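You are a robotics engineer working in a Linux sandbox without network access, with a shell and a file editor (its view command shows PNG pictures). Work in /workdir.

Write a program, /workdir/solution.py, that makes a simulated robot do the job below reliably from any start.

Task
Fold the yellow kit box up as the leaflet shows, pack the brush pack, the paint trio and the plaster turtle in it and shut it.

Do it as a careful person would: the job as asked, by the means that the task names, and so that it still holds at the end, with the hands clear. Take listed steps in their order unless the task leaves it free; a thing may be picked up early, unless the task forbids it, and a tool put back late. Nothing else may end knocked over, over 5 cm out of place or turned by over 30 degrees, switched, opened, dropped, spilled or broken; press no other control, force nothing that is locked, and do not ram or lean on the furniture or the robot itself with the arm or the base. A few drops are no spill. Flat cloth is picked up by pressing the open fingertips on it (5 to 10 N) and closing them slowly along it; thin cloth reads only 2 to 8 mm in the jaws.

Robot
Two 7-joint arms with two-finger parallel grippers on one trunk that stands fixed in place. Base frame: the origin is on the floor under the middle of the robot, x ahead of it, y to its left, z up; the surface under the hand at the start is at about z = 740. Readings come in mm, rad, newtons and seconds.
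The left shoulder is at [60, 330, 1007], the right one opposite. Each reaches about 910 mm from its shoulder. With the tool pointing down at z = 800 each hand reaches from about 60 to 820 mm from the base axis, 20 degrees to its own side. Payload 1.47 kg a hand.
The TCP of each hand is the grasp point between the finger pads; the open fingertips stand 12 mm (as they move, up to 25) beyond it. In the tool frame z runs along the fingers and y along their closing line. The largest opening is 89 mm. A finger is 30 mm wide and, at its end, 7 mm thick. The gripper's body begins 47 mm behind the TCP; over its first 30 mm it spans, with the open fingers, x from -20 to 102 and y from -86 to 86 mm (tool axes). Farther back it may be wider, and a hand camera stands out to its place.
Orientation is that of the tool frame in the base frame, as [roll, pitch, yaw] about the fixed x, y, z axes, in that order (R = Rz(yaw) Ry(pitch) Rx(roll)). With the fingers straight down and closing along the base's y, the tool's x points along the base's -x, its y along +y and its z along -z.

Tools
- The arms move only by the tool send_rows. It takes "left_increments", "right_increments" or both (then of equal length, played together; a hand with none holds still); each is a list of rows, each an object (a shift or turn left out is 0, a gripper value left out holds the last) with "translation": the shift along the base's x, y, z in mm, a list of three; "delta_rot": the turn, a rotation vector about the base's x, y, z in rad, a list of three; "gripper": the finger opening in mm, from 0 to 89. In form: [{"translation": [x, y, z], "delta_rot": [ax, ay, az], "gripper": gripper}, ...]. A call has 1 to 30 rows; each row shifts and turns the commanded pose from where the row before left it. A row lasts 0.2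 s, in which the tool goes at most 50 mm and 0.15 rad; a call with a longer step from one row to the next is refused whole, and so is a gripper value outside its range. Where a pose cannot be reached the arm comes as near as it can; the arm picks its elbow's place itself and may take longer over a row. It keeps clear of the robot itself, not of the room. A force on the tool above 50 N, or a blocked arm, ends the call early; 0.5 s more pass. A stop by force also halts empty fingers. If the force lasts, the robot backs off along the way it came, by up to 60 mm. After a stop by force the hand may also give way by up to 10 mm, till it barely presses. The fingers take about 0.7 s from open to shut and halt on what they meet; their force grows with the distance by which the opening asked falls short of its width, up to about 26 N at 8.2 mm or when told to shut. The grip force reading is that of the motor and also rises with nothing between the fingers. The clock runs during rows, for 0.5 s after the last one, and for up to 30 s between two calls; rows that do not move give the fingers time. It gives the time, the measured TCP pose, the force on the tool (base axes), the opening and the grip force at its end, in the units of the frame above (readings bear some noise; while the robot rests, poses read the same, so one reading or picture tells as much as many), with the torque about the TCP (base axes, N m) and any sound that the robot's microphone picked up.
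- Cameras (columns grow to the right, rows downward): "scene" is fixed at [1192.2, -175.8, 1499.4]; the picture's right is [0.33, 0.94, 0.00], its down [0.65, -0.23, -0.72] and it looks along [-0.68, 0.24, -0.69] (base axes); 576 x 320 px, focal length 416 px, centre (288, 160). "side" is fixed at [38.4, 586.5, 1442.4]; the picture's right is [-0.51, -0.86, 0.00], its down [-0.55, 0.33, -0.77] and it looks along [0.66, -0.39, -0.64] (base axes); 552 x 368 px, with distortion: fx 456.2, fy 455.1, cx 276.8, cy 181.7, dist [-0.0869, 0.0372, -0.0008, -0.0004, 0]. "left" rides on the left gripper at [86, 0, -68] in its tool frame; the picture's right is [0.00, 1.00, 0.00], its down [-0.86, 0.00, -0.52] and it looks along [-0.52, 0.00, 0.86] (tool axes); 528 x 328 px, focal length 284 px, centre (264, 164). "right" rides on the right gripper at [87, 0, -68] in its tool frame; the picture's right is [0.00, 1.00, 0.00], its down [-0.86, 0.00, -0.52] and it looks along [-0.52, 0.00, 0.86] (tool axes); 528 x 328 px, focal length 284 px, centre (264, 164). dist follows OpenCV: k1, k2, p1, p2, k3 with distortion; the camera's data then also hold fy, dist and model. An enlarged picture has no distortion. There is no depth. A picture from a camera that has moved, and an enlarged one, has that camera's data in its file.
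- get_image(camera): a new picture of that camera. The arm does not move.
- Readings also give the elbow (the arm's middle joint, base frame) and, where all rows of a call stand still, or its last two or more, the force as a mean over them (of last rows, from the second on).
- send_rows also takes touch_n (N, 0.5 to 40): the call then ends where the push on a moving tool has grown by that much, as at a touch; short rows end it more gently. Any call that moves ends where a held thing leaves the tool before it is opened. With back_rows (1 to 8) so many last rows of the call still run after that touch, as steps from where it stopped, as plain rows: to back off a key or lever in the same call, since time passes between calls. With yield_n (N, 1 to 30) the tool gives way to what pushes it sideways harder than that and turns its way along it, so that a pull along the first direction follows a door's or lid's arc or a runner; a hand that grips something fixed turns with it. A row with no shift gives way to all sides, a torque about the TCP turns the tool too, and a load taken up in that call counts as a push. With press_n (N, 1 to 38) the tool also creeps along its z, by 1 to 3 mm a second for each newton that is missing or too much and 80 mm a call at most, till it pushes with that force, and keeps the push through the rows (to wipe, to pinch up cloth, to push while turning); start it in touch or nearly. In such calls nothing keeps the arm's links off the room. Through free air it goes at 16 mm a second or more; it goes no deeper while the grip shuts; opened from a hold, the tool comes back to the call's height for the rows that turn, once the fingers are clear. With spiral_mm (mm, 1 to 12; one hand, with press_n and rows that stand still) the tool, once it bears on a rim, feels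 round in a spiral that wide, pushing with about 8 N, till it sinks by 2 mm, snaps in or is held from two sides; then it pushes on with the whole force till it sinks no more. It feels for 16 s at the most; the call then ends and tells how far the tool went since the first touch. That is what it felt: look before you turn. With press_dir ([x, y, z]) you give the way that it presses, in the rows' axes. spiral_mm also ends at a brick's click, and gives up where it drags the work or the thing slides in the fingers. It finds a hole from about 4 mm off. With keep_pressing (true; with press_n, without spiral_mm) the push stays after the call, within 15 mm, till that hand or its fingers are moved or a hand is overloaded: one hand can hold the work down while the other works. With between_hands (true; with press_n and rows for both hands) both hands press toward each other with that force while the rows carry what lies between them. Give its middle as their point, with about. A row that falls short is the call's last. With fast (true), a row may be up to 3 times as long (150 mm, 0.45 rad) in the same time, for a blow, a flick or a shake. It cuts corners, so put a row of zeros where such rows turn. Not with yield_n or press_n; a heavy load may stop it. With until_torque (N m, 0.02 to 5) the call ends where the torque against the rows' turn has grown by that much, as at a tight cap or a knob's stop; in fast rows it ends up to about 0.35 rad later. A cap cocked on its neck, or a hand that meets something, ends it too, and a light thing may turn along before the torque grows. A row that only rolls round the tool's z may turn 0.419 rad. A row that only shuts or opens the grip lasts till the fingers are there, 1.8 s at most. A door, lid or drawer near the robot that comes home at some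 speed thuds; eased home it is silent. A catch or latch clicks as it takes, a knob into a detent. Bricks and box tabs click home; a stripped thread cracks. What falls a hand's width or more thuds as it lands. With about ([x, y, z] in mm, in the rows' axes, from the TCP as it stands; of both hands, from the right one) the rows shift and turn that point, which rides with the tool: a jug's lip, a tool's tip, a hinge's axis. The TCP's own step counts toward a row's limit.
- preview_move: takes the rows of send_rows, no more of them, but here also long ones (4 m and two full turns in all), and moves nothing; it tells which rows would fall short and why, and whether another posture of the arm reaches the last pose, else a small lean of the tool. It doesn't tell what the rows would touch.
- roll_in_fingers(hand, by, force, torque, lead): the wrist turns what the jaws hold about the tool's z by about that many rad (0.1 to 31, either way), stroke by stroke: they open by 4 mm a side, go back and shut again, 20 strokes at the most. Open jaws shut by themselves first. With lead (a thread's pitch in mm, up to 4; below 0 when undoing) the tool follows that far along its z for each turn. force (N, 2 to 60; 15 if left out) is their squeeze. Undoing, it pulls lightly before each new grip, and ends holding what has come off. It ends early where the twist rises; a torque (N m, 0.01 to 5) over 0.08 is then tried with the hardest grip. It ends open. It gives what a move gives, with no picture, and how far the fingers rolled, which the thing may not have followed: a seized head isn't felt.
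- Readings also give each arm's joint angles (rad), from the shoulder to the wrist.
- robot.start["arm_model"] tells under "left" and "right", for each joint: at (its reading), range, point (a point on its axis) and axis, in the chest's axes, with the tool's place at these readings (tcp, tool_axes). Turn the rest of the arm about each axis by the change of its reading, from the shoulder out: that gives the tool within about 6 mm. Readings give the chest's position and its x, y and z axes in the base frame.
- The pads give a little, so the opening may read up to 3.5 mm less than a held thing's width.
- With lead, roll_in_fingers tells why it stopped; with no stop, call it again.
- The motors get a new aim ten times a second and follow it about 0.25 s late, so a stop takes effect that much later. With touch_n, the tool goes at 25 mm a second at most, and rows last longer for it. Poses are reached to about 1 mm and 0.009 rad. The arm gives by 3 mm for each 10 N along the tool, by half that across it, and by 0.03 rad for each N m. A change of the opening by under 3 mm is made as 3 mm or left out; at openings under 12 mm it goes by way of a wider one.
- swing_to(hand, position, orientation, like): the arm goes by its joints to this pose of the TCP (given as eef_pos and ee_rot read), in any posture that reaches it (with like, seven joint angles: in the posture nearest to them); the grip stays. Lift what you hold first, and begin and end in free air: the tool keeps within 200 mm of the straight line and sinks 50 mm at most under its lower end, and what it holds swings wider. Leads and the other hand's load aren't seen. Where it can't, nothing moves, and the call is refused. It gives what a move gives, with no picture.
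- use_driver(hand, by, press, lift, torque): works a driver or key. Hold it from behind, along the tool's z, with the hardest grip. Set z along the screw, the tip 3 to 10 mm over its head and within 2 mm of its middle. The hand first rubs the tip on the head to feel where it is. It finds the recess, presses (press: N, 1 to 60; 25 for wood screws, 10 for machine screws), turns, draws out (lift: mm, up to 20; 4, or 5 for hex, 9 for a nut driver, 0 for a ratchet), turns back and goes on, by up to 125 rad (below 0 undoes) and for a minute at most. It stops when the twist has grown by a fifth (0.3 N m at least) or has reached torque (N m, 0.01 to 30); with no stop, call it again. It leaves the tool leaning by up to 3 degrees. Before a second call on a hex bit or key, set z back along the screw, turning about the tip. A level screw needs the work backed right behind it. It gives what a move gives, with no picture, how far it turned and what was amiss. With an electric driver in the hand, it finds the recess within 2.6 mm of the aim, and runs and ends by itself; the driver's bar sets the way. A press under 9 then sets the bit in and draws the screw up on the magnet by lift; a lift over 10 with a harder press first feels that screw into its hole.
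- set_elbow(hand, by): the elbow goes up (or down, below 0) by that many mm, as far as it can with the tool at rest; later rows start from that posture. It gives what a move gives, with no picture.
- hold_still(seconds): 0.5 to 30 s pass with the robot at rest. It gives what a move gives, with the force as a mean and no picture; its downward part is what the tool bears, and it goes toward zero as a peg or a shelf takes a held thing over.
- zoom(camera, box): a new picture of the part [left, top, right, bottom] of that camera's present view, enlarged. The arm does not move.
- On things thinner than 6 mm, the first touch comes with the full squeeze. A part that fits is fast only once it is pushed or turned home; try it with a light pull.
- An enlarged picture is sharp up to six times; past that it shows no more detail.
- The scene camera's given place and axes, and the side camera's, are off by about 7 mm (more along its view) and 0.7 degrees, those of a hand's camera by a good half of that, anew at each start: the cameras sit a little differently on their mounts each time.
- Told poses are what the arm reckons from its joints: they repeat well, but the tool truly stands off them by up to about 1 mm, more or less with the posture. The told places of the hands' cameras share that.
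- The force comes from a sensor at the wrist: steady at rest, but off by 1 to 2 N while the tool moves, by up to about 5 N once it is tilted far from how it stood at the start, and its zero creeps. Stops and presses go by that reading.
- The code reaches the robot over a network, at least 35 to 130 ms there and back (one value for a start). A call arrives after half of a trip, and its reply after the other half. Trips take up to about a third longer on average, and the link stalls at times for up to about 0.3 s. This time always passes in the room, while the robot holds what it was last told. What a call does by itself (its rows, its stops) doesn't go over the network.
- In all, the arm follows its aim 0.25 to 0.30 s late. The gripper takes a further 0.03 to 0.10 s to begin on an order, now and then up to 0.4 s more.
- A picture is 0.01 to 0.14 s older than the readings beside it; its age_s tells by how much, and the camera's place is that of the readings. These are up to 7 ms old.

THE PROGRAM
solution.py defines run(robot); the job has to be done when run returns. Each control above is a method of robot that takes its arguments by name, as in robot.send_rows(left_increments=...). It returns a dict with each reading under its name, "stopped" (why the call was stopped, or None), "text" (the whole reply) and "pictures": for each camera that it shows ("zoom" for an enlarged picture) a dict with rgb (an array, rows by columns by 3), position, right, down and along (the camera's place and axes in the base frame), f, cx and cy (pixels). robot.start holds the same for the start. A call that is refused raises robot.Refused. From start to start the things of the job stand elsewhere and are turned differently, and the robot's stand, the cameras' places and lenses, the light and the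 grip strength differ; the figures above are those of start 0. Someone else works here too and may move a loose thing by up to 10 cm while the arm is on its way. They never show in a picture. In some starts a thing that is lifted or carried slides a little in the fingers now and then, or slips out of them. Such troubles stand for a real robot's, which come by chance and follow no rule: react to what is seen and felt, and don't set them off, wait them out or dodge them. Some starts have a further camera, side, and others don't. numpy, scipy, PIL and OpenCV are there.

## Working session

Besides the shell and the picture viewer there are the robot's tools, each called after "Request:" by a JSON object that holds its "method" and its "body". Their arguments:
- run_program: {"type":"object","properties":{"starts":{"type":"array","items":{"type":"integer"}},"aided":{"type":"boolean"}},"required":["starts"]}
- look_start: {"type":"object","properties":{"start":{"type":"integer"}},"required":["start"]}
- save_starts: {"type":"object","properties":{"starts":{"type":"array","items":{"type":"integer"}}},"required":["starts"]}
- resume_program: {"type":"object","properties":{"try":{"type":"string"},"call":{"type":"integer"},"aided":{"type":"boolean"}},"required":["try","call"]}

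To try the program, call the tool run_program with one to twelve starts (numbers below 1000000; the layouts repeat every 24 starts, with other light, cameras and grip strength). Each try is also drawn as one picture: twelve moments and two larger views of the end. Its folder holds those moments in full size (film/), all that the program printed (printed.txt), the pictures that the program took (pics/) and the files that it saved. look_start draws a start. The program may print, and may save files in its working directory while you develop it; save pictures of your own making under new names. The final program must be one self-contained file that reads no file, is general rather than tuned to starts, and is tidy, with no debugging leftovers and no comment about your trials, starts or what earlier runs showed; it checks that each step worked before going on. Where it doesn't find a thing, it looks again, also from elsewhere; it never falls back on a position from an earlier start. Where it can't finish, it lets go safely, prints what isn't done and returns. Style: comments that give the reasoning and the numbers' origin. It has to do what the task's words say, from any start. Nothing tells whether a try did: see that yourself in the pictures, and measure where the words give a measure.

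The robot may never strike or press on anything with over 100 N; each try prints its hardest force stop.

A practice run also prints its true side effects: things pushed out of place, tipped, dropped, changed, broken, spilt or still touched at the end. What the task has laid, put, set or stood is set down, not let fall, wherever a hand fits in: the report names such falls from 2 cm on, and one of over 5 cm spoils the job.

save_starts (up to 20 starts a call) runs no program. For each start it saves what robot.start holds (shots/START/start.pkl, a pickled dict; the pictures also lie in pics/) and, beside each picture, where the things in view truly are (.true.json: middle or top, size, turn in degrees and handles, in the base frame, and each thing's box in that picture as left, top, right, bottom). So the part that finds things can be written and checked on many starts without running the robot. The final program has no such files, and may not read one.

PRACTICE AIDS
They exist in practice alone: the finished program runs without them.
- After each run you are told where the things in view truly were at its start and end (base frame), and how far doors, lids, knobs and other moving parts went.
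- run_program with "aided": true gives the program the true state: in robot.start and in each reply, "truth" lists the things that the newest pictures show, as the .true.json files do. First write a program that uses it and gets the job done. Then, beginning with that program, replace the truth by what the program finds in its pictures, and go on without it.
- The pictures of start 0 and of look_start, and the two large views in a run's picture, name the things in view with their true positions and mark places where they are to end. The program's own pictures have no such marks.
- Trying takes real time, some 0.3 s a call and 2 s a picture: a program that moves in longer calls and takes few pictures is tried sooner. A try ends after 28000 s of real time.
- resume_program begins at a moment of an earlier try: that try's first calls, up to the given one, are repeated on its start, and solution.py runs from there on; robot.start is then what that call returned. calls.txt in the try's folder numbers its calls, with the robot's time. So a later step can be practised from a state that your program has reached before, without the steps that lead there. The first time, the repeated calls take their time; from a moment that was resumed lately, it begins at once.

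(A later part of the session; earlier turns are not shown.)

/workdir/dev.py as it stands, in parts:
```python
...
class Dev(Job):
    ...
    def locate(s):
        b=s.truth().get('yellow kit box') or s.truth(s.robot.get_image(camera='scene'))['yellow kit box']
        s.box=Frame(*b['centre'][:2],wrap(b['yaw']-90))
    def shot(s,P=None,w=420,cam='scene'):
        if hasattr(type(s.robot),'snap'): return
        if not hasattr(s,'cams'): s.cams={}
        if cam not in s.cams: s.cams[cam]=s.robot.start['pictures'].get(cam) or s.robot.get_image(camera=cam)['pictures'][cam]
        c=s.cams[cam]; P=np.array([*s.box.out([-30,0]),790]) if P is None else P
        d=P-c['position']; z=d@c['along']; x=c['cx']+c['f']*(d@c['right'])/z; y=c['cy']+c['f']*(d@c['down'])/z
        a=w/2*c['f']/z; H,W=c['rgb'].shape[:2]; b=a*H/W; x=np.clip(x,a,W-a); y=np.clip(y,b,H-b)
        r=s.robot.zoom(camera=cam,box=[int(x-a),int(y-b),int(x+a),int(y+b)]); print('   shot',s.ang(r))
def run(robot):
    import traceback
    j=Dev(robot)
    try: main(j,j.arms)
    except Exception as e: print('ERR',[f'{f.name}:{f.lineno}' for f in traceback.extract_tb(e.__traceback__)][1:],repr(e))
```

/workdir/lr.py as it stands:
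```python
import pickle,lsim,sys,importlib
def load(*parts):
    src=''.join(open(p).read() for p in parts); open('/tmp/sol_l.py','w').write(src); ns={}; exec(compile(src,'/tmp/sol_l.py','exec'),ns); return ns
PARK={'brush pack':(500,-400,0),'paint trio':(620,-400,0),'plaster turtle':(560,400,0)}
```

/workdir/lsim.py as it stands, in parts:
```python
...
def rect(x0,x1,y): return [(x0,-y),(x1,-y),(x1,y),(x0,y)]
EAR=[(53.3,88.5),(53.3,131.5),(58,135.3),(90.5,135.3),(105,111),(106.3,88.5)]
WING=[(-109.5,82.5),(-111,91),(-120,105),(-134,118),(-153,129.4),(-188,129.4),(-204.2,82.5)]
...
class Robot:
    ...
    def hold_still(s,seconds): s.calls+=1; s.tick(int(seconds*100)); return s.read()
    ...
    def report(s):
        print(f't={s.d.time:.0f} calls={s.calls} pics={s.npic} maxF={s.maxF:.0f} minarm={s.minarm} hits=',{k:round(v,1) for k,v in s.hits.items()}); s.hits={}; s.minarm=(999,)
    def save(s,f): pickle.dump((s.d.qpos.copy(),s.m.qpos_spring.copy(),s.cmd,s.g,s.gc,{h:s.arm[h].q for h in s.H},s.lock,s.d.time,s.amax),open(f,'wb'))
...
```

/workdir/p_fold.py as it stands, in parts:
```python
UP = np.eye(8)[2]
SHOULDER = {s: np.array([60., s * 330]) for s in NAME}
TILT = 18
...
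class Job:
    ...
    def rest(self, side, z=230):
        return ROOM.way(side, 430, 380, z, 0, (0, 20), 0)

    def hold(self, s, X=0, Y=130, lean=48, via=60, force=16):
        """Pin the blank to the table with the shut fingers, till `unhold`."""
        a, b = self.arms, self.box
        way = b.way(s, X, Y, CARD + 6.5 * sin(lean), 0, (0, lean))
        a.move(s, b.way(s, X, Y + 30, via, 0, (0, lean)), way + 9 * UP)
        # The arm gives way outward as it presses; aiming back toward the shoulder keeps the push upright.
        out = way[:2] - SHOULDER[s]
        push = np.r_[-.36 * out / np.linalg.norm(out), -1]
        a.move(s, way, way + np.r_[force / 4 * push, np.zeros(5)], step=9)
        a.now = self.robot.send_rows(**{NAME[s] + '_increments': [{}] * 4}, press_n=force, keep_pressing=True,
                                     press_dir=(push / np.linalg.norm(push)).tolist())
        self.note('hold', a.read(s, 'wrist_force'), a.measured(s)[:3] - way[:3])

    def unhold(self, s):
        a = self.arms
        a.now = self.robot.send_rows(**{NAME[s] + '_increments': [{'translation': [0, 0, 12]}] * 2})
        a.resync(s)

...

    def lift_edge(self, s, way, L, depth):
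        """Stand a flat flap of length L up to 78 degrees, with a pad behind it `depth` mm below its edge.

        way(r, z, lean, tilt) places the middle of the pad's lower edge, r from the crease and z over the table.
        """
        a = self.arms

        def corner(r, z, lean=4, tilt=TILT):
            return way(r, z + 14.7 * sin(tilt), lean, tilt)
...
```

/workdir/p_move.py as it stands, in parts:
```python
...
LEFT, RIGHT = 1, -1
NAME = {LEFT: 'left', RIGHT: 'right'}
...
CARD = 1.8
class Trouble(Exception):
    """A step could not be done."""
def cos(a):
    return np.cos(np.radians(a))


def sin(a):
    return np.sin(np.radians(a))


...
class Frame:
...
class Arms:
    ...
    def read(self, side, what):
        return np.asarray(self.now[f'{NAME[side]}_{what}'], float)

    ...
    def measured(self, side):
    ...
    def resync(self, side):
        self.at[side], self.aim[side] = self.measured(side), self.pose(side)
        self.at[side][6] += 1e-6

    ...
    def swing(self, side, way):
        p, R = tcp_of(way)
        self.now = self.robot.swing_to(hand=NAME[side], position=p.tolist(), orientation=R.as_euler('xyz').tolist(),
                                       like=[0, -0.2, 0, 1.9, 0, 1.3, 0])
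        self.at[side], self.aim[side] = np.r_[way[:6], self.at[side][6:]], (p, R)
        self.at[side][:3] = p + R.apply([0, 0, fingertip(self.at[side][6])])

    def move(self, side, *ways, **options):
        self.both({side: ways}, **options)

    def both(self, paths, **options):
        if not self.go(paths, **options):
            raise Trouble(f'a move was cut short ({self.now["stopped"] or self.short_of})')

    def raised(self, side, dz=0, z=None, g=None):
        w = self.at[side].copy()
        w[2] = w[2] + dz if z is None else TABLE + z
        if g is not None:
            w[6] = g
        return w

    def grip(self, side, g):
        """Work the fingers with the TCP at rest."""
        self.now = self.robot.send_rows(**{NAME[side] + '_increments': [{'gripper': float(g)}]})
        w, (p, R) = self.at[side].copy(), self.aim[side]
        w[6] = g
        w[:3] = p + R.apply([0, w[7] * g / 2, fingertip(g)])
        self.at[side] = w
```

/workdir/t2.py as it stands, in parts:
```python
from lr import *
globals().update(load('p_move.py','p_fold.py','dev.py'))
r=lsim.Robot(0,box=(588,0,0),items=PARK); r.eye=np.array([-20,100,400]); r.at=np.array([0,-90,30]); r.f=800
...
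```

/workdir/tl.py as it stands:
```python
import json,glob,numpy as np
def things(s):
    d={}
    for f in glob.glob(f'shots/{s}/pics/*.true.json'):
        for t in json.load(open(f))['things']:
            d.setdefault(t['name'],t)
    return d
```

```bash
cd /workdir; cp p_fold.py p_fold_old.py; python3 - <<'E'
s=open('p_fold.py').read()
i=s.index('    def lift_edge'); s=s[:i]+'''    def pry(self, s, way, L):
        """Lift the free edge of a flat flap of length L by friction, till its crease keeps it off the table.

        way(r, z, lean, tilt) places the middle of a pad's lower edge, r from the crease and z over the table.
        """
        a = self.arms

        def corner(r, z):
            return way(r, z + 14.7 * sin(TILT), 4, TILT)
        origin = corner(0, 0)[:3]
        outward = corner(1, 0)[:3] - origin
        away = origin[:2] - SHOULDER[s]
        rise = 2.2 * outward[:2] @ away / np.linalg.norm(away)
        a.move(s, corner(L + 6, 90), corner(L + 6, 10))
        a.resync(s)
        a.move(s, corner(L + 6, -1.5), step=8)
        low = a.measured(s)[2] - origin[2]
        self.note('down', low, a.read(s, 'wrist_force'))
        a.move(s, corner(L + 1, low - 2), corner(L - 5.5, low - 2 - rise), step=4)
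        off = np.clip((a.measured(s)[:3] - origin) @ outward - L, -2.5, 2.5)
        self.note('at edge', off, a.read(s, 'wrist_force'))
        arc = [(t, L - 6.5 + t / 26) for t in (0, 4, 10, 18, 27, 37, 48, 58)]
        a.move(s, *[corner(off + r * cos(t), r * sin(t) + low - rise - 1.5 * (t == 0)) for t, r in arc])
        self.note('lifting', a.read(s, 'wrist_force'))
        a.move(s, corner(L * cos(50) + 8, L * sin(58) + 4), corner(L + 10, 34))

    def stand(self, s, way, L, depth):
        """Push a pried flap up to 78 degrees, with the pad behind it `depth` mm below its edge."""
        arc = [way(L + 8, 3, 4, 0)]
        for t in (12, 20, 30, 40, 50, 60, 70, 78):
            h = 7 + (depth - 7) * np.clip((t - 30) / 48, 0, 1)
            lean = min(4 + t / 4, 12)
            arc.append(way((L - 1.5) * cos(t) - h * sin(lean) + sin(t), 1 + L * sin(t) - h * cos(lean), lean, 0))
        self.arms.move(s, *arc)
        self.note('stood', self.arms.read(s, 'wrist_force'))

    def wait(self, seconds):
        self.arms.now = self.robot.hold_still(seconds=seconds)

    def back_wall(self):
        a, b, s = self.arms, self.box, RIGHT

        def tuck(r, z, lean, tilt):
            return b.way(s, -209.6 - r, 0, z, 90, (-lean, tilt), 60, -1)
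        self.hold(LEFT, -135, 30, 40, 100, 28)
        self.pry(s, tuck, 50.3)
        self.stand(s, tuck, 50.3, 25)

        def carry(t, g=0):
            # Back wall and lid stand t degrees over the table; the fingertips are 25 mm from the tuck's crease.
            flap = 78 + t / 7
            X = -52 - 157.6 * cos(t) - 25 * cos(flap) - 1
            return b.way(s, X, 0, 1 + 157.6 * sin(t) + 25 * sin(flap), 90, (flap - 90, 0), g, -1)

        def push(t, g=76):
            return b.way(s, -52 - 142 * cos(t) - sin(t), 0, 1 + 142 * sin(t) - cos(t), 90, (0, 0), g, -1)
        a.move(s, *[carry(0, g) for g in (45, 30, 15, 0, 0, 0)])
        self.note('pinched', a.read(s, 'wrist_force'), a.read(s, 'grip_width'))
        self.unhold(LEFT)
        a.move(LEFT, b.way(LEFT, -110, 170, 50, 0, (0, 45)))
        self.box = b = Frame(self.work_x, 0, 0)
        a.both({s: [carry(8)], LEFT: [b.way(LEFT, 0, 170, 50, 0, (0, 45))]}, step=25)
        self.hold(LEFT, via=30)
        self.note('pulled', a.read(s, 'wrist_force'))
        a.move(s, *[carry(t) for t in range(16, 89, 8)])
        self.note('taut', a.read(s, 'wrist_force'))
        a.move(s, *[carry(88, g) for g in (12, 30, 50)], push(94, 70), *[push(t) for t in range(101, 151, 7)])
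        self.note('back over', a.read(s, 'wrist_force'))
        self.wait(5)
        a.move(s, *[push(t) for t in range(140, 69, -14)], push(70) + 90 * UP)
        self.note('back return', a.read(s, 'wrist_force'))
        a.move(s, b.way(s, 80, 120, 230, 90, g=50))

    def front_wall(self):
        a, b, s = self.arms, self.box, RIGHT

        def way(r, z, lean=10, tilt=0, g=50):
            return b.way(s, 52 + r, 9, z, 90, (lean, tilt), g, 1)
        self.unhold(LEFT)
        self.hold(LEFT, 5, 35, 48, 70, 28)
        self.pry(s, way, 55)
        self.unhold(LEFT)
        a.move(LEFT, b.way(LEFT, 5, 100, 70, 0, (0, 48)))
        self.hold(LEFT, -20, via=50)
        self.stand(s, way, 55, 12)
        a.move(s, *[way(44 * cos(t) + sin(t), 1 + 44 * sin(t) - cos(t), 4 + (146 - t) / 10, g=36) for t in range(86, 147, 10)])
        self.note('front over', a.read(s, 'wrist_force'))
        self.wait(5)
        a.move(s, way(-20, 42, g=36), way(18, 44, g=36), way(20, 110, g=36))

    def ears(self, s):
        a, b = self.arms, self.box

        def way(X, Y, Z=24):
            return b.way(s, X, Y, Z, 0, (0, 57))
        for end in (-1, 1):
            a.move(s, way(end * 40, 175, 50), way(end * 88, 160, 30), way(end * 88, 120))
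            a.move(s, *[way(end * X, Y) for X, Y in ((58, 119), (38, 116), (18, 107), (8, 94), (6, 78), (11, 62), (18, 52))], step=15)
            self.note('ear', end, a.read(s, 'wrist_force'))
            self.wait(3)
            a.move(s, way(end * 6, 70), way(0, 100, 40), way(0, 135, 50))
            self.note('   let go')
        self.note('ears')

    def crease_top(self, s):
        """Fold the inner wall flat on the outer one, and stay there as a hold."""
        a, b = self.arms, self.box
        self.pry(s, lambda r, z, lean, tilt: b.way(s, 0, 151.7 + r, z, 0, (tilt, lean), 50, -1), 53.6)

        def way(Y, Z, lean=45):
            return b.way(s, 0, Y, Z, 0, (0, lean))
        a.move(s, way(235, 60, 20), way(222, 10))
        a.move(s, *[way(149 + 38 * cos(t) + 6 * sin(t), 3 + 38 * sin(t) - 6 * cos(t)) for t in (20, 45, 70, 90, 110, 130, 150, 165)], step=15)
        self.note('folded', a.read(s, 'wrist_force'))
        self.press(s, way(114, 4 + 6.5 * sin(45)), 16)

    def raise_side(self, s):
        a, b = self.arms, self.box

        def way(Y, Z, lean, g, pad=0):
            return b.way(s, 0, Y, Z, 0, (0, lean), g, pad)

        def carry(t, g=0):
            # The outer wall stands t degrees over the table, the inner one d.
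            d = 100 + t / 8
            mid = (t + d) / 2
            return way(90.8 + 56 * cos(t) + 4.9 * cos(mid) + 32 * cos(d), 1 + 56 * sin(t) + 4.9 * sin(mid) + 32 * sin(d), 90 - d, g)
        self.unhold(s)
        a.move(s, way(135, 45, 45, 0), way(170, 60, 30, 0), way(150, 85, 0, 45), carry(0, 45) + 30 * UP, carry(0, 45))
        self.note('straddle', a.read(s, 'wrist_force'))
        a.move(s, *[carry(0, g) for g in (30, 15, 0, 0, 0)])
        self.note('pinched', a.read(s, 'wrist_force'), a.read(s, 'grip_width'))
        a.move(s, *[carry(t) for t in range(10, 61, 10)])
        self.note('outer up', a.read(s, 'wrist_force'))
        a.move(s, *[carry(t) for t in (50, 40, 30)], *[carry(30, g) for g in (15, 30, 45)], carry(30, 45) + 45 * UP)
        self.note('let go')

    def lock_side(self, s):
        a, b = self.arms, self.box

        def way(Y, Z, lean, g):
            return b.way(s, 0, Y, Z, 0, (0, lean), g, -1)
        a.move(s, way(175, 90, 35, 85), way(165, 14, 35, 85))
        self.note('behind', a.read(s, 'wrist_force'))
        a.move(s, *[way(90.8 + 44 * cos(t) + sin(t), 1 + 44 * sin(t) - cos(t), 35, 85) for t in (20, 40, 60, 75, 90)], step=15)
        self.note('upright', a.read(s, 'wrist_force'))
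        a.move(s, way(91.8, 46, 35, 65), way(91.8, 46, 35, 45), step=15)
        self.note('narrow', a.read(s, 'wrist_force'))
        a.move(s, way(91.8, 44, 20, 40), way(91.8, 38, 5, 34), way(91.8, 28, 0, 26), step=8)
        self.note('rolled', a.read(s, 'wrist_force'))
        a.move(s, *[way(91.8, 24, 0, g) for g in (20, 13, 7)], step=8)
        a.grip(s, 0)
        self.note('locked', a.read(s, 'wrist_force'), a.read(s, 'grip_width'))
'''
s=s.replace('''        a.move(s, b.way(s, X, Y + 30, via, 0, (0, lean)), way + 9 * UP)
''','''        a.move(s, b.way(s, X, Y + 30, via, 0, (0, lean)), way + 9 * UP)
        self.press(s, way, force)

    def press(self, s, way, force):
        a = self.arms
''')
open('p_fold.py','w').write(s)
E
cat > e12.py <<'E'
def main(j,a):
    n0=j.note
    def note(*x):
        n0(*x)
        if x[0] in('back over','back done','front over','ear','ears','folded','outer up','upright','narrow','rolled','locked'): j.shot()
        if x[0]=='lifting' and np.linalg.norm(x[1])<.9: raise Trouble('flat')
    j.note=note
    j.locate()
    a.move(RIGHT,j.rest(RIGHT))
    j.back_wall(); j.note('back done')
    j.locate()
    j.front_wall(); j.note('front done'); j.locate()
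    j.ears(RIGHT); j.locate()
    j.hold(RIGHT,force=24); j.unhold(LEFT); j.locate()
    j.ears(LEFT); j.locate()
    j.crease_top(LEFT); j.unhold(RIGHT); j.locate()
    j.crease_top(RIGHT); j.locate()
    j.raise_side(RIGHT); j.locate()
    j.lock_side(RIGHT); j.locate()
    j.raise_side(LEFT); j.locate()
    j.lock_side(LEFT)
E
cat > t1.py <<'E'
from lr import *
import sys
globals().update(load('p_move.py','p_fold.py','dev.py',sys.argv[1]))
r=lsim.Robot(7,box=(618,0,2),items=PARK); r.eye=np.array([330,-330,250])
run(r); r.report(); pickle.dump(r.film,open('/tmp/film.pkl','wb'))
E
cat > film.py <<'E'
import pickle,sys,cv2,numpy as np
f=pickle.load(open('/tmp/film.pkl','rb')); a,b=map(int,sys.argv[1:3]); ims=f[a:b]; cols=4
ims+=[ims[0]*0]*(-len(ims)%cols); cv2.imwrite('v/a.png',np.vstack([np.hstack(ims[i:i+cols]) for i in range(0,len(ims),cols)])[:,:,::-1])
E
time python3 t1.py e12.py | cat -n
```

```text
     1	ERR ['main:438', 'move:148', 'both:152'] Trouble("a move was cut short (['right hand out of reach: row 7 short 0 0.02 q=[ 2.  -1.5 -1.   2.2 -1.1  1.9 -3. ] p=[ 433. -240.  999.]'])")
     2	t=2 calls=1 pics=0 maxF=0 minarm=(np.float64(179.8162523574634), 'body', 'body', 1) hits= {}
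real	0m0.831s
user	0m0.864s
sys	0m0.068s
```

```bash
cd /workdir; cat > t1.py <<'E'
from lr import *
import sys
globals().update(load('p_move.py','p_fold.py','dev.py',sys.argv[1]))
r=lsim.Robot(7,box=(618,0,2),items=PARK); r.eye=np.array([330,-330,250])
if len(sys.argv)>2: r.load(sys.argv[2])
else:
    j=Job(r)
    for s in NAME: j.arms.swing(s,j.rest(s))
    r.start={**r.start,**r.read()}
run(r); r.report(); pickle.dump(r.film,open('/tmp/film.pkl','wb'))
E
time python3 t1.py e12.py | cat -n
```

```text
     1	13 hold [-3.2  2.2 31.3] [ 0.7 -0.8 -1.6] |  box=618,-0,0,2,0.1
     2	17 down 0.5750421967350121 [-1.1 -1.   5.6] |  box=618,-0,-0,2,0.0
     3	18 at edge -0.11654709829920762 [-11.4   0.6   5.8] |  box=619,-0,0,2,0.1
     4	20 lifting [ 0.1  0.3 -0.2] | Tk=23 box=620,1,0,3,0.0
     5	ERR ['main:439', 'back_wall:290', 'pry:268', 'note:435'] Trouble('flat')
     6	t=20 calls=10 pics=0 maxF=34 minarm=(np.float64(56.427910247996394), 'fing', 'fing', 10) hits= {}
real	0m3.650s
user	0m3.767s
sys	0m0.086s
```

```bash
cd /workdir; sed -i "s/if x\[0\]=='lifting' and np.linalg.norm(x\[1\])<.9/if x[0]=='stood' and np.linalg.norm(x[1])<.7/" e12.py; time python3 t1.py e12.py | cat -n
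```

```text
     1	13 hold [-3.2  2.2 31.3] [ 0.7 -0.8 -1.6] |  box=618,-0,0,2,0.1
     2	17 down 0.5750421967350121 [-1.1 -1.   5.6] |  box=618,-0,-0,2,0.0
     3	18 at edge -0.11654709829920762 [-11.4   0.6   5.8] |  box=619,-0,0,2,0.1
     4	20 lifting [ 0.1  0.3 -0.2] | Tk=23 box=620,1,0,3,0.0
     5	24 stood [-1.8 -0.2  1.1] | Tk=76 box=620,1,-0,3,0.0
     6	26 pinched [6.2 0.7 1.4] 1.4598310080054049 | Tk=78 box=620,1,-0,3,0.0
     7	32 hold [-1.5  1.7 17.3] [ 0.1 -0.8 -1.3] | B=4 Lid=6 Tk=69 box=510,-2,-0,-0,0.0
     8	32 pulled [-1.2 -0.6  0.1] | B=4 Lid=6 Tk=69 box=510,-2,-0,-0,0.0
     9	35 taut [-1.2 -3.1  6.5] | B=83 Lid=7 box=510,-3,0,0,0.1
    10	38 back over [ 0.1 -0.2 -0.2] | B=34 Tk=57 box=510,-3,-0,0,0.1
    11	45 back return [-0.1 -0.1  0. ] | B=34 Tk=57 box=510,-3,-0,0,0.0
    12	47 back done | B=34 Tk=57 box=510,-3,-0,0,0.1
    13	51 hold [-3.   2.8 30.8] [ 0.5 -0.5 -1.7] | B=34 Tk=57 box=510,-3,-0,0,0.0
    14	54 down 0.7391392619944099 [-1.9 -1.1  6.4] | B=34 Tk=57 box=510,-3,0,0,0.1
    15	55 at edge -0.24658695279882892 [ 7.3 -0.3  4.9] | B=34 Tk=57 box=510,-3,-0,0,0.0
    16	57 lifting [-0.1 -0.1  0.1] | F=15 B=34 Tk=57 box=509,-3,-0,-0,0.0
    17	63 hold [-1.5  2.  18.3] [ 0.3 -0.6 -1.3] | F=15 B=34 Tk=57 box=508,-2,-0,-0,0.0
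    18	66 stood [ 2.2 -0.5  0.8] | F=73 B=34 Tk=57 box=506,-3,-0,-1,0.1
    19	68 front over [ 5.7 -1.8 11. ] | LFe=-8 RFe=-8 F=129 B=34 Tk=57 box=505,-4,-0,-1,0.1
    20	74 front done | F=75 B=34 Tk=57 box=501,-4,-0,-3,0.1
    21	81 ear -1 [-0.1  0.1 -0.1] | F=75 B=20 Tk=57 box=541,46,-0,15,0.0
    22	85    let go | F=75 B=34 Tk=57 box=541,45,-0,15,0.1
    23	90 ear 1 [ 0.3 -0.1  0.1] | F=75 B=34 Tk=57 box=541,45,-0,15,0.0
    24	94    let go | F=75 B=34 Tk=57 box=541,45,0,15,0.1
    25	94 ears | F=75 B=34 Tk=57 box=541,45,0,15,0.1
    26	98 hold [-1.9 -3.5 27.8] [ 0.6  0.8 -1. ] | F=75 B=34 Tk=57 box=541,45,-0,15,0.1
    27	104 ear -1 [ 0.1 -0.   0. ] | F=75 B=34 Tk=57 box=545,41,-0,15,0.0
    28	108    let go | F=75 B=34 Tk=57 box=545,41,-0,15,0.0
    29	113 ear 1 [-3.1 21.1  3. ] | RFe=88 F=91 B=34 Tk=57 box=537,12,0,17,0.2
    30	117    let go | RFe=49 F=75 B=34 Tk=57 box=538,11,0,17,0.1
    31	117 ears | RFe=49 F=75 B=34 Tk=57 box=538,11,0,17,0.1
    32	120 down 0.21856271427157026 [-0.9  0.6  4.2] | RFe=49 F=75 B=34 Tk=57 box=538,12,0,17,0.1
    33	121 at edge -0.35989985124666646 [-2.9 10.4  5.4] | RFe=49 F=75 B=34 Tk=57 box=538,11,0,17,0.1
    34	124 lifting [-3.6  6.   8.6] | RFe=49 F=75 B=34 RT=3 RI=55 Tk=57 box=538,11,0,17,0.1
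    35	129 folded [-0.5  0.7  2.3] | RFe=78 F=77 B=34 RT=51 RI=111 Tk=57 box=538,10,0,17,0.1
    36	132 hold [-0.6  0.7 17. ] [ 0.9 -1.2 -0.6] | RFe=49 F=75 B=34 RT=72 RI=111 Tk=57 box=538,10,-0,17,0.1
    37	136 down 0.7756365757368258 [-1.9 -0.8  6. ] | RFe=49 F=75 B=34 RT=71 RI=112 Tk=57 box=538,10,0,17,0.1
    38	137 at edge -1.1056962755938997 [ 2.8 -9.5  5.5] | RFe=49 F=75 B=34 RT=72 RI=112 Tk=57 box=538,10,-0,17,0.0
    39	139 lifting [ 0.8 -6.6  7.4] | RFe=49 F=75 B=34 LT=5 LI=51 RT=72 RI=111 Tk=57 box=537,12,0,17,0.1
    40	145 folded [-0.2 -0.2  2.3] | RFe=49 F=75 B=34 LT=49 LI=112 RT=72 RI=111 Tk=57 box=536,14,0,17,0.1
    41	147 hold [-1.  -0.3 17.5] [0.9 1.5 0.1] | RFe=49 F=75 B=34 LT=71 LI=112 RT=72 RI=112 Tk=57 box=536,14,-0,17,0.1
    42	151 straddle [-0. -0. -0.] | RFe=49 F=75 B=34 LT=37 LI=63 RT=72 RI=112 Tk=57 box=536,14,0,17,0.1
    43	152 pinched [-0.4  0.5  1.1] 1.430639829087303 | RFe=49 F=75 B=34 LT=36 LI=65 RT=72 RI=111 Tk=57 box=536,15,0,17,0.1
    44	154 outer up [  3.4 -11.8   2.2] | RFe=52 RBe=12 F=71 B=9 LT=66 LI=47 RO=13 RT=74 RI=109 Tk=57 box=534,20,20,17,12.5
    45	156 let go | RFe=49 F=75 B=34 LT=37 LI=63 RT=73 RI=110 Tk=57 box=535,17,0,17,0.1
    46	158 behind [-0.   0.  -0.3] | RFe=49 F=75 B=34 LT=37 LI=63 RT=72 RI=111 Tk=57 box=535,17,0,17,0.1
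    47	161 upright [0.1 0.  0.1] | RFe=49 F=75 B=34 LT=37 LI=63 RT=72 RI=111 Tk=57 box=535,17,0,17,0.1
    48	161 narrow [ 0.1  0.1 -0.1] | RFe=49 F=75 B=34 LT=37 LI=63 RT=72 RI=111 Tk=57 box=535,17,0,17,0.1
    49	163 rolled [ 0.2 -0.3 -0.1] | RFe=49 F=75 B=34 LT=37 LI=63 RT=72 RI=111 Tk=57 box=535,17,0,17,0.1
    50	165 locked [ 0.1 -0.  -0.2] 0.0 | RFe=49 F=75 B=34 LT=37 LI=63 RT=72 RI=111 Tk=57 box=535,17,0,17,0.1
    51	168 straddle [-0.2  0.1 -0.1] | RFe=53 F=70 B=34 LT=37 LI=63 RT=71 RI=110 Tk=57 box=534,18,-0,17,0.1
    52	170 pinched [-0.  -0.2  0. ] 0.0 | RFe=54 F=70 B=34 LT=37 LI=63 RT=71 RI=110 Tk=57 box=534,18,-0,17,0.1
    53	172 outer up [ 0.1  0.1 -0. ] | RFe=55 F=70 B=34 LT=37 LI=63 RT=71 RI=110 Tk=57 box=534,18,-0,17,0.1
    54	173 let go | RFe=55 F=70 B=34 LT=37 LI=63 RT=71 RI=110 Tk=57 box=534,18,-0,17,0.1
    55	176 behind [-0.1 -0.2  0. ] | RFe=56 F=70 B=34 LT=37 LI=63 RT=71 RI=110 Tk=57 box=534,18,-0,17,0.1
    56	178 upright [-0.1 -0.   0.1] | RFe=57 F=70 B=34 LT=37 LI=63 RT=71 RI=110 Tk=57 box=534,18,-0,17,0.1
    57	179 narrow [-0.1  0.   0.1] | RFe=57 F=70 B=34 LT=37 LI=63 RT=71 RI=110 Tk=57 box=534,18,-0,17,0.1
    58	181 rolled [ 0.2 -0.1 -0.2] | RFe=57 F=70 B=34 LT=37 LI=63 RT=71 RI=110 Tk=57 box=534,18,-0,17,0.1
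    59	182 locked [ 0.   0.1 -0. ] 0.0 | RFe=57 F=70 B=34 LT=37 LI=63 RT=71 RI=110 Tk=57 box=534,18,-0,17,0.1
    60	t=182 calls=103 pics=0 maxF=34 minarm=(np.float64(25.68490235507663), 'w', 'w', 96) hits= {}
real	0m28.260s
user	0m28.348s
sys	0m0.099s
```

```bash
cd /workdir; python3 - <<'E'
s=open('lsim.py').read()
s=s.replace("EAR=[(53.3,88.5),(53.3,131.5)","EAR=[(54.4,88.5),(54.4,131.5)")
open('lsim.py','w').write(s)
s=open('p_fold.py').read()
i=s.index("        a.move(s, *[carry(t) for t in range(16, 89, 8)])"); k=s.index("    def front_wall")
s=s[:i]+'''        a.move(s, *[carry(t) for t in range(16, 105, 8)])
        self.note('taut', a.read(s, 'wrist_force'))
        a.move(s, *[carry(t) for t in range(96, 47, -8)], carry(48, 40) * [1, 1, 1, 1, 1, 1, 1, 0], carry(48, 40) + 40 * UP)
        self.note('let go', a.read(s, 'wrist_force'))
        a.move(s, push(50, 230), push(25, 200), push(22, 142))
        self.note('behind', a.read(s, 'wrist_force'))
        a.move(s, *[push(t) for t in range(30, 151, 8)])
        self.note('back over', a.read(s, 'wrist_force'))
        self.wait(5)
        a.move(s, *[push(t) for t in range(140, 69, -14)], push(70, 240))
        self.note('back return', a.read(s, 'wrist_force'))
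        a.move(s, b.way(s, 80, 120, 230, 90, g=50))

'''+s[k:]
s=s.replace('''        def push(t, g=76):
            return b.way(s, -52 - 142 * cos(t) - sin(t), 0, 1 + 142 * sin(t) - cos(t), 90, (0, 0), g, -1)
''','''        def push(t, r=142):
            return b.way(s, -52 - r * cos(t) - 7 * sin(t), 0, 1 + r * sin(t) - 2 * cos(t), 90, (-20, 0))
''')
open('p_fold.py','w').write(s)
E
time python3 t1.py e12.py | cat -n
```

```text
     1	13 hold [-3.2  2.5 31.1] [ 0.6 -0.6 -1.6] |  box=618,-0,-0,2,0.0
     2	17 down 0.5750421967350121 [-1.1 -1.   5.6] |  box=618,-0,-0,2,0.0
     3	18 at edge 0.004228699823606519 [-11.5   1.9   5.9] |  box=619,-0,0,2,0.1
     4	20 lifting [ 0.1  0.3 -0.2] | Tk=10 box=620,1,0,3,0.1
     5	24 stood [-1.7  0.2  0.6] | Tk=76 box=620,1,-0,3,0.0
     6	26 pinched [ 0.3  0.5 -0.7] 1.4591183675486972 | Tk=78 box=620,1,0,3,0.0
     7	32 hold [-1.6  1.8 17.6] [ 0.1 -0.8 -1.3] | B=4 Lid=6 Tk=69 box=509,-2,-0,-0,0.0
     8	32 pulled [-1.3 -0.6  0.1] | B=4 Lid=6 Tk=69 box=509,-2,-0,-0,0.0
     9	35 taut [-0.3 -2.   3.9] | B=101 Lid=4 Tk=-12 box=511,-3,0,0,0.1
    10	38 let go [ 0.1 -0.2 -0.2] | B=44 Tk=29 box=511,-3,-0,0,0.0
    11	ERR ['main:443', 'back_wall:313', 'move:148', 'both:152'] Trouble("a move was cut short (['right hand out of reach: row 4 short 0 0.05 q=[ 0.7 -0.1  0.4  2.6 -0.5  0.6  3. ] p=[265.   0. 847.]'])")
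    12	t=39 calls=22 pics=0 maxF=34 minarm=(np.float64(36.02642843265737), 'fing', 'fing', 12) hits= {}
real	0m7.486s
user	0m7.477s
sys	0m0.120s
```

```bash
cd /workdir; python3 - <<'E'
s=open('p_fold.py').read()
s=s.replace("return b.way(s, -52 - r * cos(t) - 7 * sin(t), 0, 1 + r * sin(t) - 2 * cos(t), 90, (-20, 0))","return b.way(s, -67 - r * cos(t), 0, 2 + r * sin(t), 0, (-10, 0))")
s=s.replace("a.move(s, push(50, 230), push(25, 200), push(22, 142))","a.move(s, push(58, 225), push(30, 185), push(26))")
open('p_fold.py','w').write(s)
E
time python3 t1.py e12.py | cat -n | tail -n +10
```

```text
    10	38 let go [ 0.1 -0.2 -0.2] | B=44 Tk=29 box=511,-3,-0,0,0.0
    11	41 behind [ 0.   0.1 -0.1] | B=44 Tk=29 box=511,-3,-0,0,0.0
    12	45 back over [-0.2 -0.3  0.9] | LBe=-2 RBe=-2 B=144 Lid=9 Tk=29 box=511,-3,-0,0,0.0
    13	52 back return [ 0.2 -0.2  0. ] | B=83 Tk=29 box=511,-3,-0,0,0.0
    14	55 back done | B=83 Tk=29 box=511,-3,-0,0,0.0
    15	60 hold [-3.2  3.5 31.5] [ 0.5 -0.5 -1.7] | B=83 Tk=29 box=511,-3,-0,0,0.0
    16	62 down 0.7392010542170055 [-2.  -1.1  6.5] | B=83 Tk=29 box=511,-3,0,0,0.1
    17	64 at edge -0.17919382448780397 [ 7.1 -0.3  4.9] | B=83 Tk=29 box=511,-3,-0,0,0.1
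    18	66 lifting [-0.  -0.  -0.3] | F=23 B=83 Tk=29 box=510,-3,0,0,0.1
    19	72 hold [-1.2  1.9 17.4] [ 0.2 -0.6 -1.3] | F=23 B=83 Tk=29 box=509,-2,-0,0,0.1
    20	75 stood [2.2 0.6 0.9] | F=73 B=83 Tk=29 box=508,-3,-0,-0,0.1
    21	77 front over [0.3 0.8 2.4] | F=139 B=83 Tk=29 box=506,-3,-0,-1,0.1
    22	83 front done | F=81 B=83 Tk=29 box=504,-4,-0,-2,0.0
    23	90 ear -1 [-0.8 -0.2 -0.3] | LBe=5 F=81 B=99 Tk=29 box=537,8,0,12,0.1
    24	94    let go | LBe=5 F=81 B=83 Tk=29 box=538,8,-0,12,0.0
    25	99 ear 1 [ 1.9 -9.4  4.9] | LBe=9 F=81 B=73 Tk=29 box=537,8,-0,12,0.1
    26	103    let go | LBe=5 F=81 B=81 Tk=29 box=536,8,-0,12,0.0
    27	103 ears | LBe=5 F=81 B=81 Tk=29 box=536,8,-0,12,0.0
    28	107 hold [-2.  -3.4 26.5] [ 0.6  0.9 -0.9] | LBe=5 F=81 B=83 Tk=29 box=536,8,0,12,0.1
    29	113 ear -1 [-0.4 -0.  -0. ] | LBe=5 RBe=6 F=81 B=99 Tk=29 box=571,6,-0,-2,0.0
    30	117    let go | LBe=5 RBe=6 F=81 B=83 Tk=29 box=572,7,-0,-3,0.0
    31	121 ear 1 [-0.6 15.7 10.2] | LBe=5 RBe=9 F=81 B=73 Tk=29 box=572,6,-0,-2,0.1
    32	126    let go | LBe=5 RBe=6 F=81 B=81 Tk=29 box=571,6,-0,-2,0.0
    33	126 ears | LBe=5 RBe=6 F=81 B=81 Tk=29 box=571,6,-0,-2,0.0
    34	129 down 0.22568224165070205 [-1.1  0.6  4.5] | LBe=5 RBe=6 F=81 B=83 Tk=29 box=571,6,-0,-2,0.0
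    35	130 at edge -0.8898407312547363 [-0.7 10.2  4.8] | LBe=5 RBe=6 F=81 B=83 Tk=29 box=571,6,0,-2,0.1
    36	132 lifting [-1.9  7.3  9.2] | LBe=5 RBe=6 F=81 B=83 RT=3 RI=54 Tk=29 box=571,5,-0,-2,0.1
    37	138 folded [0.1 1.1 1.5] | LBe=5 RBe=4 F=81 B=83 RT=51 RI=111 Tk=29 box=571,4,-0,-2,0.1
    38	141 hold [-0.4  0.8 17.3] [ 0.7 -1.4 -0.6] | LBe=5 RBe=4 F=81 B=83 RT=72 RI=112 Tk=29 box=571,4,-0,-2,0.1
    39	145 down 0.7661682282366655 [-1.7 -0.9  6.1] | LBe=5 RBe=4 F=81 B=83 RT=71 RI=112 Tk=29 box=571,4,0,-2,0.1
    40	146 at edge -0.9602603029172911 [ -0.2 -10.    5.7] | LBe=5 RBe=4 F=81 B=83 RT=72 RI=112 Tk=29 box=571,5,-0,-2,0.0
    41	148 lifting [-2.2 -6.6  7.9] | LBe=5 RBe=4 F=81 B=83 LT=5 LI=51 RT=72 RI=111 Tk=29 box=571,7,0,-2,0.1
    42	154 folded [-0.4 -0.6  2.1] | LBe=4 RBe=4 F=81 B=83 LT=50 LI=111 RT=72 RI=111 Tk=29 box=571,9,0,-2,0.1
    43	156 hold [-0.7 -0.5 17.1] [1.  1.6 0.1] | LBe=4 RBe=4 F=81 B=83 LT=71 LI=112 RT=72 RI=111 Tk=29 box=571,9,-0,-2,0.1
    44	160 straddle [-0.1  0.   0. ] | LBe=5 RBe=4 F=81 B=83 LT=37 LI=63 RT=72 RI=112 Tk=29 box=571,9,0,-2,0.1
    45	161 pinched [ 0.  -0.9  1.1] 1.459339120837941 | LBe=5 RBe=4 F=81 B=83 LT=36 LI=64 RT=72 RI=111 Tk=29 box=571,10,0,-2,0.1
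    46	163 outer up [  0.2 -11.9   1.1] | LFe=9 RFe=9 LBe=12 RBe=12 F=19 B=42 LO=10 LT=61 LI=40 RO=10 RT=76 RI=108 Tk=29 box=570,18,15,-2,9.6
    47	165 let go | LBe=5 RBe=4 F=79 B=83 LT=37 LI=63 RT=75 RI=109 Tk=29 box=571,17,0,-2,0.1
    48	167 behind [ 0.1  0.1 -0.1] | LBe=5 RBe=4 F=79 B=83 LT=37 LI=63 RT=73 RI=111 Tk=29 box=571,17,0,-2,0.1
    49	169 upright [ 0.2 -0.3 -0.1] | LBe=5 RBe=4 F=79 B=83 LT=37 LI=63 RT=73 RI=111 Tk=29 box=571,17,0,-2,0.1
    50	170 narrow [-0.1 -0.   0.1] | LBe=5 RBe=4 F=79 B=83 LT=37 LI=63 RT=73 RI=111 Tk=29 box=571,17,0,-2,0.1
    51	172 rolled [ 0.1 -0.  -0.2] | LBe=5 RBe=4 F=79 B=83 LT=37 LI=63 RT=72 RI=111 Tk=29 box=571,17,0,-2,0.1
    52	174 locked [ 0.  -0.2 -0.1] 0.0 | LBe=5 RBe=4 F=79 B=83 LT=37 LI=63 RT=72 RI=111 Tk=29 box=571,17,0,-2,0.1
    53	177 straddle [ 0.1  0.1 -0. ] | LBe=5 RBe=6 F=79 B=83 LT=37 LI=63 RT=41 RI=65 Tk=29 box=570,15,0,-2,0.1
    54	179 pinched [ 0.1 -0.3  0.4] 1.484992879444666 | LBe=5 RBe=6 F=79 B=83 LT=37 LI=63 RT=38 RI=62 Tk=29 box=570,17,-0,-2,0.0
    55	180 outer up [-0.1 -0.2 -0.2] | LBe=5 RBe=6 F=79 B=83 LO=2 LT=37 LI=63 RT=38 RI=59 Tk=29 box=569,-11,23,-2,9.7
    56	182 let go | LBe=5 RBe=6 F=79 B=83 LT=37 LI=63 RT=41 RI=65 Tk=29 box=570,9,-0,-2,0.1
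    57	185 behind [-0.1  0.   0.1] | LBe=5 RBe=6 F=79 B=83 LT=37 LI=63 RT=41 RI=65 Tk=29 box=570,9,-0,-2,0.1
    58	187 upright [ 0.1  0.  -0.2] | LBe=5 RBe=6 F=79 B=83 LT=37 LI=63 RT=47 RI=73 Tk=29 box=568,-26,0,-3,0.1
    59	188 narrow [-0.1  0.3  0.2] | LBe=5 RBe=6 F=79 B=83 LT=37 LI=63 RT=47 RI=73 Tk=29 box=568,-27,0,-3,0.1
    60	189 rolled [0.2 0.2 0.5] | LBe=5 RBe=6 F=79 B=83 LT=37 LI=63 RT=52 RI=82 Tk=29 box=568,-28,0,-3,0.1
    61	191 locked [-2.8  5.4 17.6] 10.452749566703817 | LBe=5 RBe=6 F=79 B=83 LT=37 LI=63 RO=-4 RT=12 RI=108 Tk=29 box=571,-34,1,-2,0.8
    62	t=191 calls=105 pics=0 maxF=34 minarm=(np.float64(25.39595708134621), 'w', 'w', 98) hits= {('right body', 'tuck flap'): np.float64(0.1), ('right knuckle1', 'left back ear'): np.float64(3.2), ('right body', 'left back ear'): np.float64(10.8), ('right body', 'left lid wing'): np.float64(0.2), ('left knuckle-1', 'right back ear'): np.float64(4.0), ('left body', 'right back ear'): np.float64(20.5), ('left body', 'right lid wing'): np.float64(0.3)}
real	0m29.174s
user	0m29.273s
sys	0m0.099s
```

```bash
cd /workdir; python3 - <<'E'
s=open('p_fold.py').read()
s=s.replace("def hold(self, s, X=0, Y=130, lean=48, via=60, force=16):","def hold(self, s, X=0, Y=130, lean=48, via=60, force=26):")
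s=s.replace('''    def press(self, s, way, force):''','''    def hold_inside(self, s):
        a = self.arms
        way = self.box.way(s, 6, 50, CARD + 15 * sin(14), 90, (0, 14))
        a.move(s, self.box.way(s, 20, 110, 110, 90, (0, 14)), self.box.way(s, 8, 55, 75, 90, (0, 14)), way + 9 * UP)
        self.press(s, way, 26)

    def leave_inside(self, s):
        self.unhold(s)
        self.arms.move(s, self.box.way(s, 8, 55, 80, 90, (0, 14)), self.box.way(s, 30, 170, 120, 60, (0, 25)))

    def press(self, s, way, force):''')
i=s.index("    def ears"); k=s.index("    def crease_top")
s=s[:i]+'''    def ears(self, s):
        a, b = self.arms, self.box
        for end in (-1, 1):
            def way(X, Y, back, Z=13):
                return b.way(s, end * X, Y, Z, 0, (end * back, 53))
            a.move(s, way(45, 175, 0, 50), way(88, 160, 14, 20), way(84, 131, 14))
            arc = [way(68, 131, 14), way(47, 127, 14), way(30, 113, 8), way(11, 95, 0), way(11, 80, 0), way(15, 66, 0), way(24, 58, min(0, 8 * end))]
            a.move(s, *arc, step=15)
            self.note('ear', end, a.read(s, 'wrist_force'))
            self.wait(3)
            a.move(s, *arc[-2:2:-1], way(11, 135, 0, 35))
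            self.note('   let go')
        self.note('ears')

'''+s[k:]
s=s.replace('''        self.press(s, way(114, 4 + 6.5 * sin(45)), 16)
''','''        a.move(s, way(114, 9))
        self.wait(2)
        a.move(s, way(135, 35), way(170, 60, 30))
''')
s=s.replace('''        self.unhold(s)
        a.move(s, way(135, 45, 45, 0), way(170, 60, 30, 0), way(150, 85, 0, 45)''','''        a.move(s, way(150, 85, 0, 45)''')
s=s.replace("d = 100 + t / 8","d = 98")
open('p_fold.py','w').write(s)
s=open('e12.py').read()
s=s[:s.index("    j.ears(RIGHT)")]+'''    j.unhold(LEFT); a.move(LEFT,j.box.way(LEFT,0,170,110,30,(0,30))); j.locate(); j.hold_inside(LEFT)
    if hasattr(type(j.robot),'snap'): j.robot.save('/tmp/s_ears.pkl')
    j.ears(RIGHT); j.locate()
    j.leave_inside(LEFT); a.move(RIGHT,j.box.way(RIGHT,0,170,110,30,(0,30))); j.locate(); j.hold_inside(RIGHT)
    j.ears(LEFT); j.locate()
    j.crease_top(LEFT); j.locate()
    j.raise_side(LEFT); j.locate()
    j.lock_side(LEFT); j.locate()
    a.grip(LEFT,30); a.move(LEFT,a.raised(LEFT,70)); j.note('open')
    j.leave_inside(RIGHT); j.locate(); j.hold_inside(LEFT)
    j.crease_top(RIGHT); j.locate()
    j.raise_side(RIGHT); j.locate()
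    j.lock_side(RIGHT); j.locate()
    a.grip(RIGHT,30); a.move(RIGHT,a.raised(RIGHT,70)); j.note('open')
    j.leave_inside(LEFT); j.note('end')
'''
open('e12.py','w').write(s)
E
time python3 t1.py e12.py | cat -n | tail -n +12
```

```text
    12	45 back over [-0.1 -0.1  0.9] | LBe=-2 RBe=-2 B=144 Lid=9 Tk=29 box=510,-4,-0,0,0.1
    13	52 back return [ 0.2 -0.2  0. ] | B=83 Tk=29 box=510,-4,-0,0,0.1
    14	55 back done | B=83 Tk=29 box=510,-4,-0,0,0.1
    15	60 hold [-3.2  3.3 32.1] [ 0.5 -0.5 -1.7] | B=83 Tk=29 box=509,-3,-0,0,0.1
    16	62 down 0.7392007316231002 [-2.  -1.1  6.5] | B=83 Tk=29 box=509,-3,-0,0,0.0
    17	64 at edge -1.125792206446114 [4.9 0.  6. ] | B=83 Tk=29 box=509,-3,0,0,0.1
    18	66 lifting [ 6.2 -1.5  5.1] | F=53 B=83 Tk=29 box=509,-3,-0,0,0.1
    19	72 hold [-1.5  0.7  4.9] [ 0.7 -2.4 -1.7] | F=23 B=83 Tk=29 box=508,-4,-0,0,0.2
    20	75 stood [ 2.5 -1.1  0.9] | F=72 B=83 Tk=29 box=507,-5,0,-0,0.1
    21	77 front over [0.3 0.6 2.5] | F=138 B=83 Tk=29 box=504,-6,-0,-1,0.1
    22	83 front done | F=78 B=83 Tk=29 box=496,-9,-0,-5,0.1
    23	90 hold [-3.4  1.4 27.9] [ 0.6 -0.5 -0.9] | F=78 B=83 Tk=29 box=495,-6,0,-4,0.1
    24	97 ear -1 [ 0.5 -0.4 -0.2] | LBe=154 F=78 B=77 Tk=29 box=495,-6,0,-4,0.1
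    25	102    let go | LBe=90 F=78 B=84 Tk=29 box=495,-6,-0,-4,0.1
    26	106 ear 1 [-0.8  0.   0.3] | LFe=156 LBe=90 F=74 B=84 Tk=29 box=495,-6,-0,-4,0.1
    27	110    let go | LFe=91 LBe=90 F=78 B=84 Tk=29 box=495,-6,-0,-4,0.0
    28	110 ears | LFe=91 LBe=90 F=78 B=84 Tk=29 box=495,-6,-0,-4,0.0
    29	120 hold [-3.3 -2.3 29.8] [ 0.8  0.7 -0.3] | LFe=91 LBe=90 F=78 B=84 Tk=29 box=494,-5,-0,-4,0.1
    30	125 ear -1 [ 0.7 -0.3  0.4] | LFe=91 LBe=90 RBe=155 F=78 B=77 Tk=29 box=495,-5,0,-5,0.1
    31	130    let go | LFe=91 LBe=90 RBe=90 F=78 B=84 Tk=29 box=495,-5,-0,-5,0.1
    32	134 ear 1 [-0.7  0.3  0.5] | LFe=91 RFe=154 LBe=90 RBe=90 F=74 B=84 Tk=29 box=496,-4,-0,-5,0.1
    33	139    let go | LFe=91 RFe=89 LBe=90 RBe=90 F=78 B=84 Tk=29 box=496,-4,-0,-5,0.1
    34	139 ears | LFe=91 RFe=89 LBe=90 RBe=90 F=78 B=84 Tk=29 box=496,-4,-0,-5,0.1
    35	142 down 0.22667021679740174 [-0.9  0.7  4.9] | LFe=91 RFe=89 LBe=90 RBe=90 F=78 B=84 Tk=29 box=496,-4,-0,-5,0.1
    36	143 at edge -1.1180049745945624 [ 1.  10.   5.2] | LFe=91 RFe=89 LBe=90 RBe=90 F=78 B=84 Tk=29 box=496,-5,0,-5,0.1
    37	145 lifting [-0.5  6.9  8.2] | LFe=91 RFe=89 LBe=90 RBe=90 F=78 B=84 RT=4 RI=53 Tk=29 box=496,-5,-0,-5,0.1
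    38	151 folded [-0.2 -0.4  2. ] | LFe=91 RFe=89 LBe=90 RBe=90 F=78 B=84 RT=52 RI=110 Tk=29 box=496,-6,-0,-5,0.1
    39	157 straddle [-0.4  0.1 -0.3] | LFe=91 RFe=89 LBe=90 RBe=90 F=78 B=84 RT=36 RI=62 Tk=29 box=496,-5,-0,-5,0.1
    40	158 pinched [-0.2  0.3  0.6] 1.4685865241855867 | LFe=91 RFe=89 LBe=90 RBe=90 F=78 B=84 RT=35 RI=63 Tk=29 box=496,-5,-0,-5,0.1
    41	160 outer up [-0.5  1.6  0. ] | LFe=91 RFe=89 LBe=90 RBe=90 F=78 B=84 RO=58 RT=19 RI=22 Tk=29 box=496,-5,-0,-5,0.1
    42	162 let go | LFe=91 RFe=89 LBe=90 RBe=90 F=78 B=84 RO=26 RT=37 RI=63 Tk=29 box=496,-5,-0,-6,0.1
    43	164 behind [ 0.1 -0.  -0.1] | LFe=91 RFe=89 LBe=90 RBe=90 F=78 B=84 RO=26 RT=37 RI=63 Tk=29 box=497,-5,0,-6,0.1
    44	166 upright [-0.   1.7 -1. ] | LFe=91 RFe=89 LBe=90 RBe=90 F=78 B=84 RO=89 RT=37 RI=63 Tk=29 box=497,-5,-0,-6,0.1
    45	167 narrow [0.  1.1 0.8] | LFe=91 RFe=89 LBe=90 RBe=90 F=78 B=84 RO=89 RT=37 RI=63 Tk=29 box=497,-5,-0,-6,0.1
    46	169 rolled [0.5 0.1 0.9] | LFe=91 RFe=90 LBe=90 RBe=90 F=78 B=83 RO=89 RT=55 RI=93 Tk=29 box=496,-6,0,-5,0.1
    47	171 locked [1.9 2.3 1.3] 6.10546626996634 | LFe=91 RFe=90 LBe=90 RBe=89 F=80 B=84 RO=89 RT=79 RI=101 Tk=29 box=496,-6,-0,-5,0.1
    48	172 open | LFe=91 RFe=89 LBe=90 RBe=89 F=81 B=83 RO=88 RT=81 RI=87 Tk=29 box=496,-6,-0,-5,0.1
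    49	181 hold [-2.8 -0.1 28.7] [ 1.  -1.8 -0.8] | LFe=91 RFe=89 LBe=90 RBe=89 F=83 B=83 RO=89 RT=84 RI=87 Tk=29 box=496,-7,-0,-5,0.1
    50	184 down 0.7642528411063267 [-1.5 -0.8  6.4] | LFe=91 RFe=89 LBe=90 RBe=89 F=83 B=83 RO=89 RT=84 RI=87 Tk=29 box=497,-9,0,-4,0.1
    51	185 at edge 0.6704873687997122 [ -1.2 -13.3   7.4] | LFe=91 RFe=89 LBe=90 RBe=89 F=83 B=83 RO=89 RT=84 RI=87 Tk=29 box=497,-8,-0,-4,0.1
    52	187 lifting [-1.8 -5.2  5.5] | LFe=91 RFe=89 LBe=90 RBe=89 F=83 B=83 LT=10 LI=44 RO=89 RT=84 RI=87 Tk=29 box=497,-4,-0,-4,0.0
    53	193 folded [-0.1  0.2  1.2] | LFe=91 RFe=89 LBe=90 RBe=89 F=83 B=83 LT=52 LI=111 RO=89 RT=85 RI=87 Tk=29 box=499,-4,0,-3,0.1
    54	199 straddle [-0.3 -0.1  0.2] | LFe=91 RFe=89 LBe=90 RBe=89 F=83 B=83 LT=37 LI=62 RO=89 RT=84 RI=87 Tk=29 box=500,-5,-0,-2,0.1
    55	201 pinched [-0.3 -5.6  2.2] 1.4045752427439533 | LFe=91 RFe=89 LBe=90 RBe=89 F=83 B=83 LT=37 LI=62 RO=89 RT=84 RI=87 Tk=29 box=500,-5,-0,-2,0.0
    56	202 outer up [-0.  -4.1  4. ] | LFe=91 RFe=89 LBe=90 RBe=89 F=83 B=83 LO=59 LT=20 LI=20 RO=89 RT=84 RI=87 Tk=29 box=500,-5,-0,-2,0.1
    57	204 let go | LFe=91 RFe=89 LBe=90 RBe=89 F=83 B=83 LO=26 LT=37 LI=63 RO=89 RT=84 RI=87 Tk=29 box=501,-5,-0,-1,0.1
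    58	206 behind [-0.1  0.2 -0.1] | LFe=91 RFe=89 LBe=90 RBe=89 F=83 B=83 LO=26 LT=37 LI=63 RO=89 RT=84 RI=87 Tk=29 box=501,-6,-0,-1,0.0
    59	209 upright [-0.  -1.7  0.9] | LFe=91 RFe=89 LBe=90 RBe=89 F=83 B=83 LO=90 LT=37 LI=63 RO=89 RT=84 RI=87 Tk=29 box=502,-6,-0,-1,0.1
    60	209 narrow [ 0.1 -1.2  0.6] | LFe=91 RFe=89 LBe=90 RBe=89 F=83 B=83 LO=89 LT=37 LI=63 RO=89 RT=84 RI=87 Tk=29 box=502,-5,0,-1,0.1
    61	211 rolled [ 0.  -0.3  0.8] | LFe=91 RFe=89 LBe=90 RBe=89 F=83 B=83 LO=90 LT=56 LI=92 RO=89 RT=84 RI=87 Tk=29 box=502,-5,-0,-1,0.1
    62	213 locked [-0.5 -0.2  2.5] 6.19440456027649 | LFe=90 RFe=89 LBe=90 RBe=89 F=84 B=84 LO=90 LT=90 LI=91 RO=89 RT=85 RI=87 Tk=29 box=502,-4,0,-1,0.1
    63	215 open | LFe=89 RFe=89 LBe=89 RBe=89 F=83 B=83 LO=89 LT=85 LI=87 RO=89 RT=85 RI=87 Tk=29 box=502,-4,-0,-0,0.1
    64	217 end | LFe=89 RFe=89 LBe=89 RBe=89 F=83 B=83 LO=89 LT=85 LI=87 RO=89 RT=85 RI=87 Tk=29 box=500,-2,-0,-0,0.1
    65	t=217 calls=122 pics=0 maxF=45 minarm=(np.float64(23.22726415976001), 'lump', 'body', 47) hits= {('right body', 'tuck flap'): np.float64(0.8), ('left body', 'tuck flap'): np.float64(0.5), ('left lump', 'tuck flap'): np.float64(9.8), ('right lump', 'tuck flap'): np.float64(0.4)}
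real	0m34.753s
user	0m34.629s
sys	0m0.171s
```

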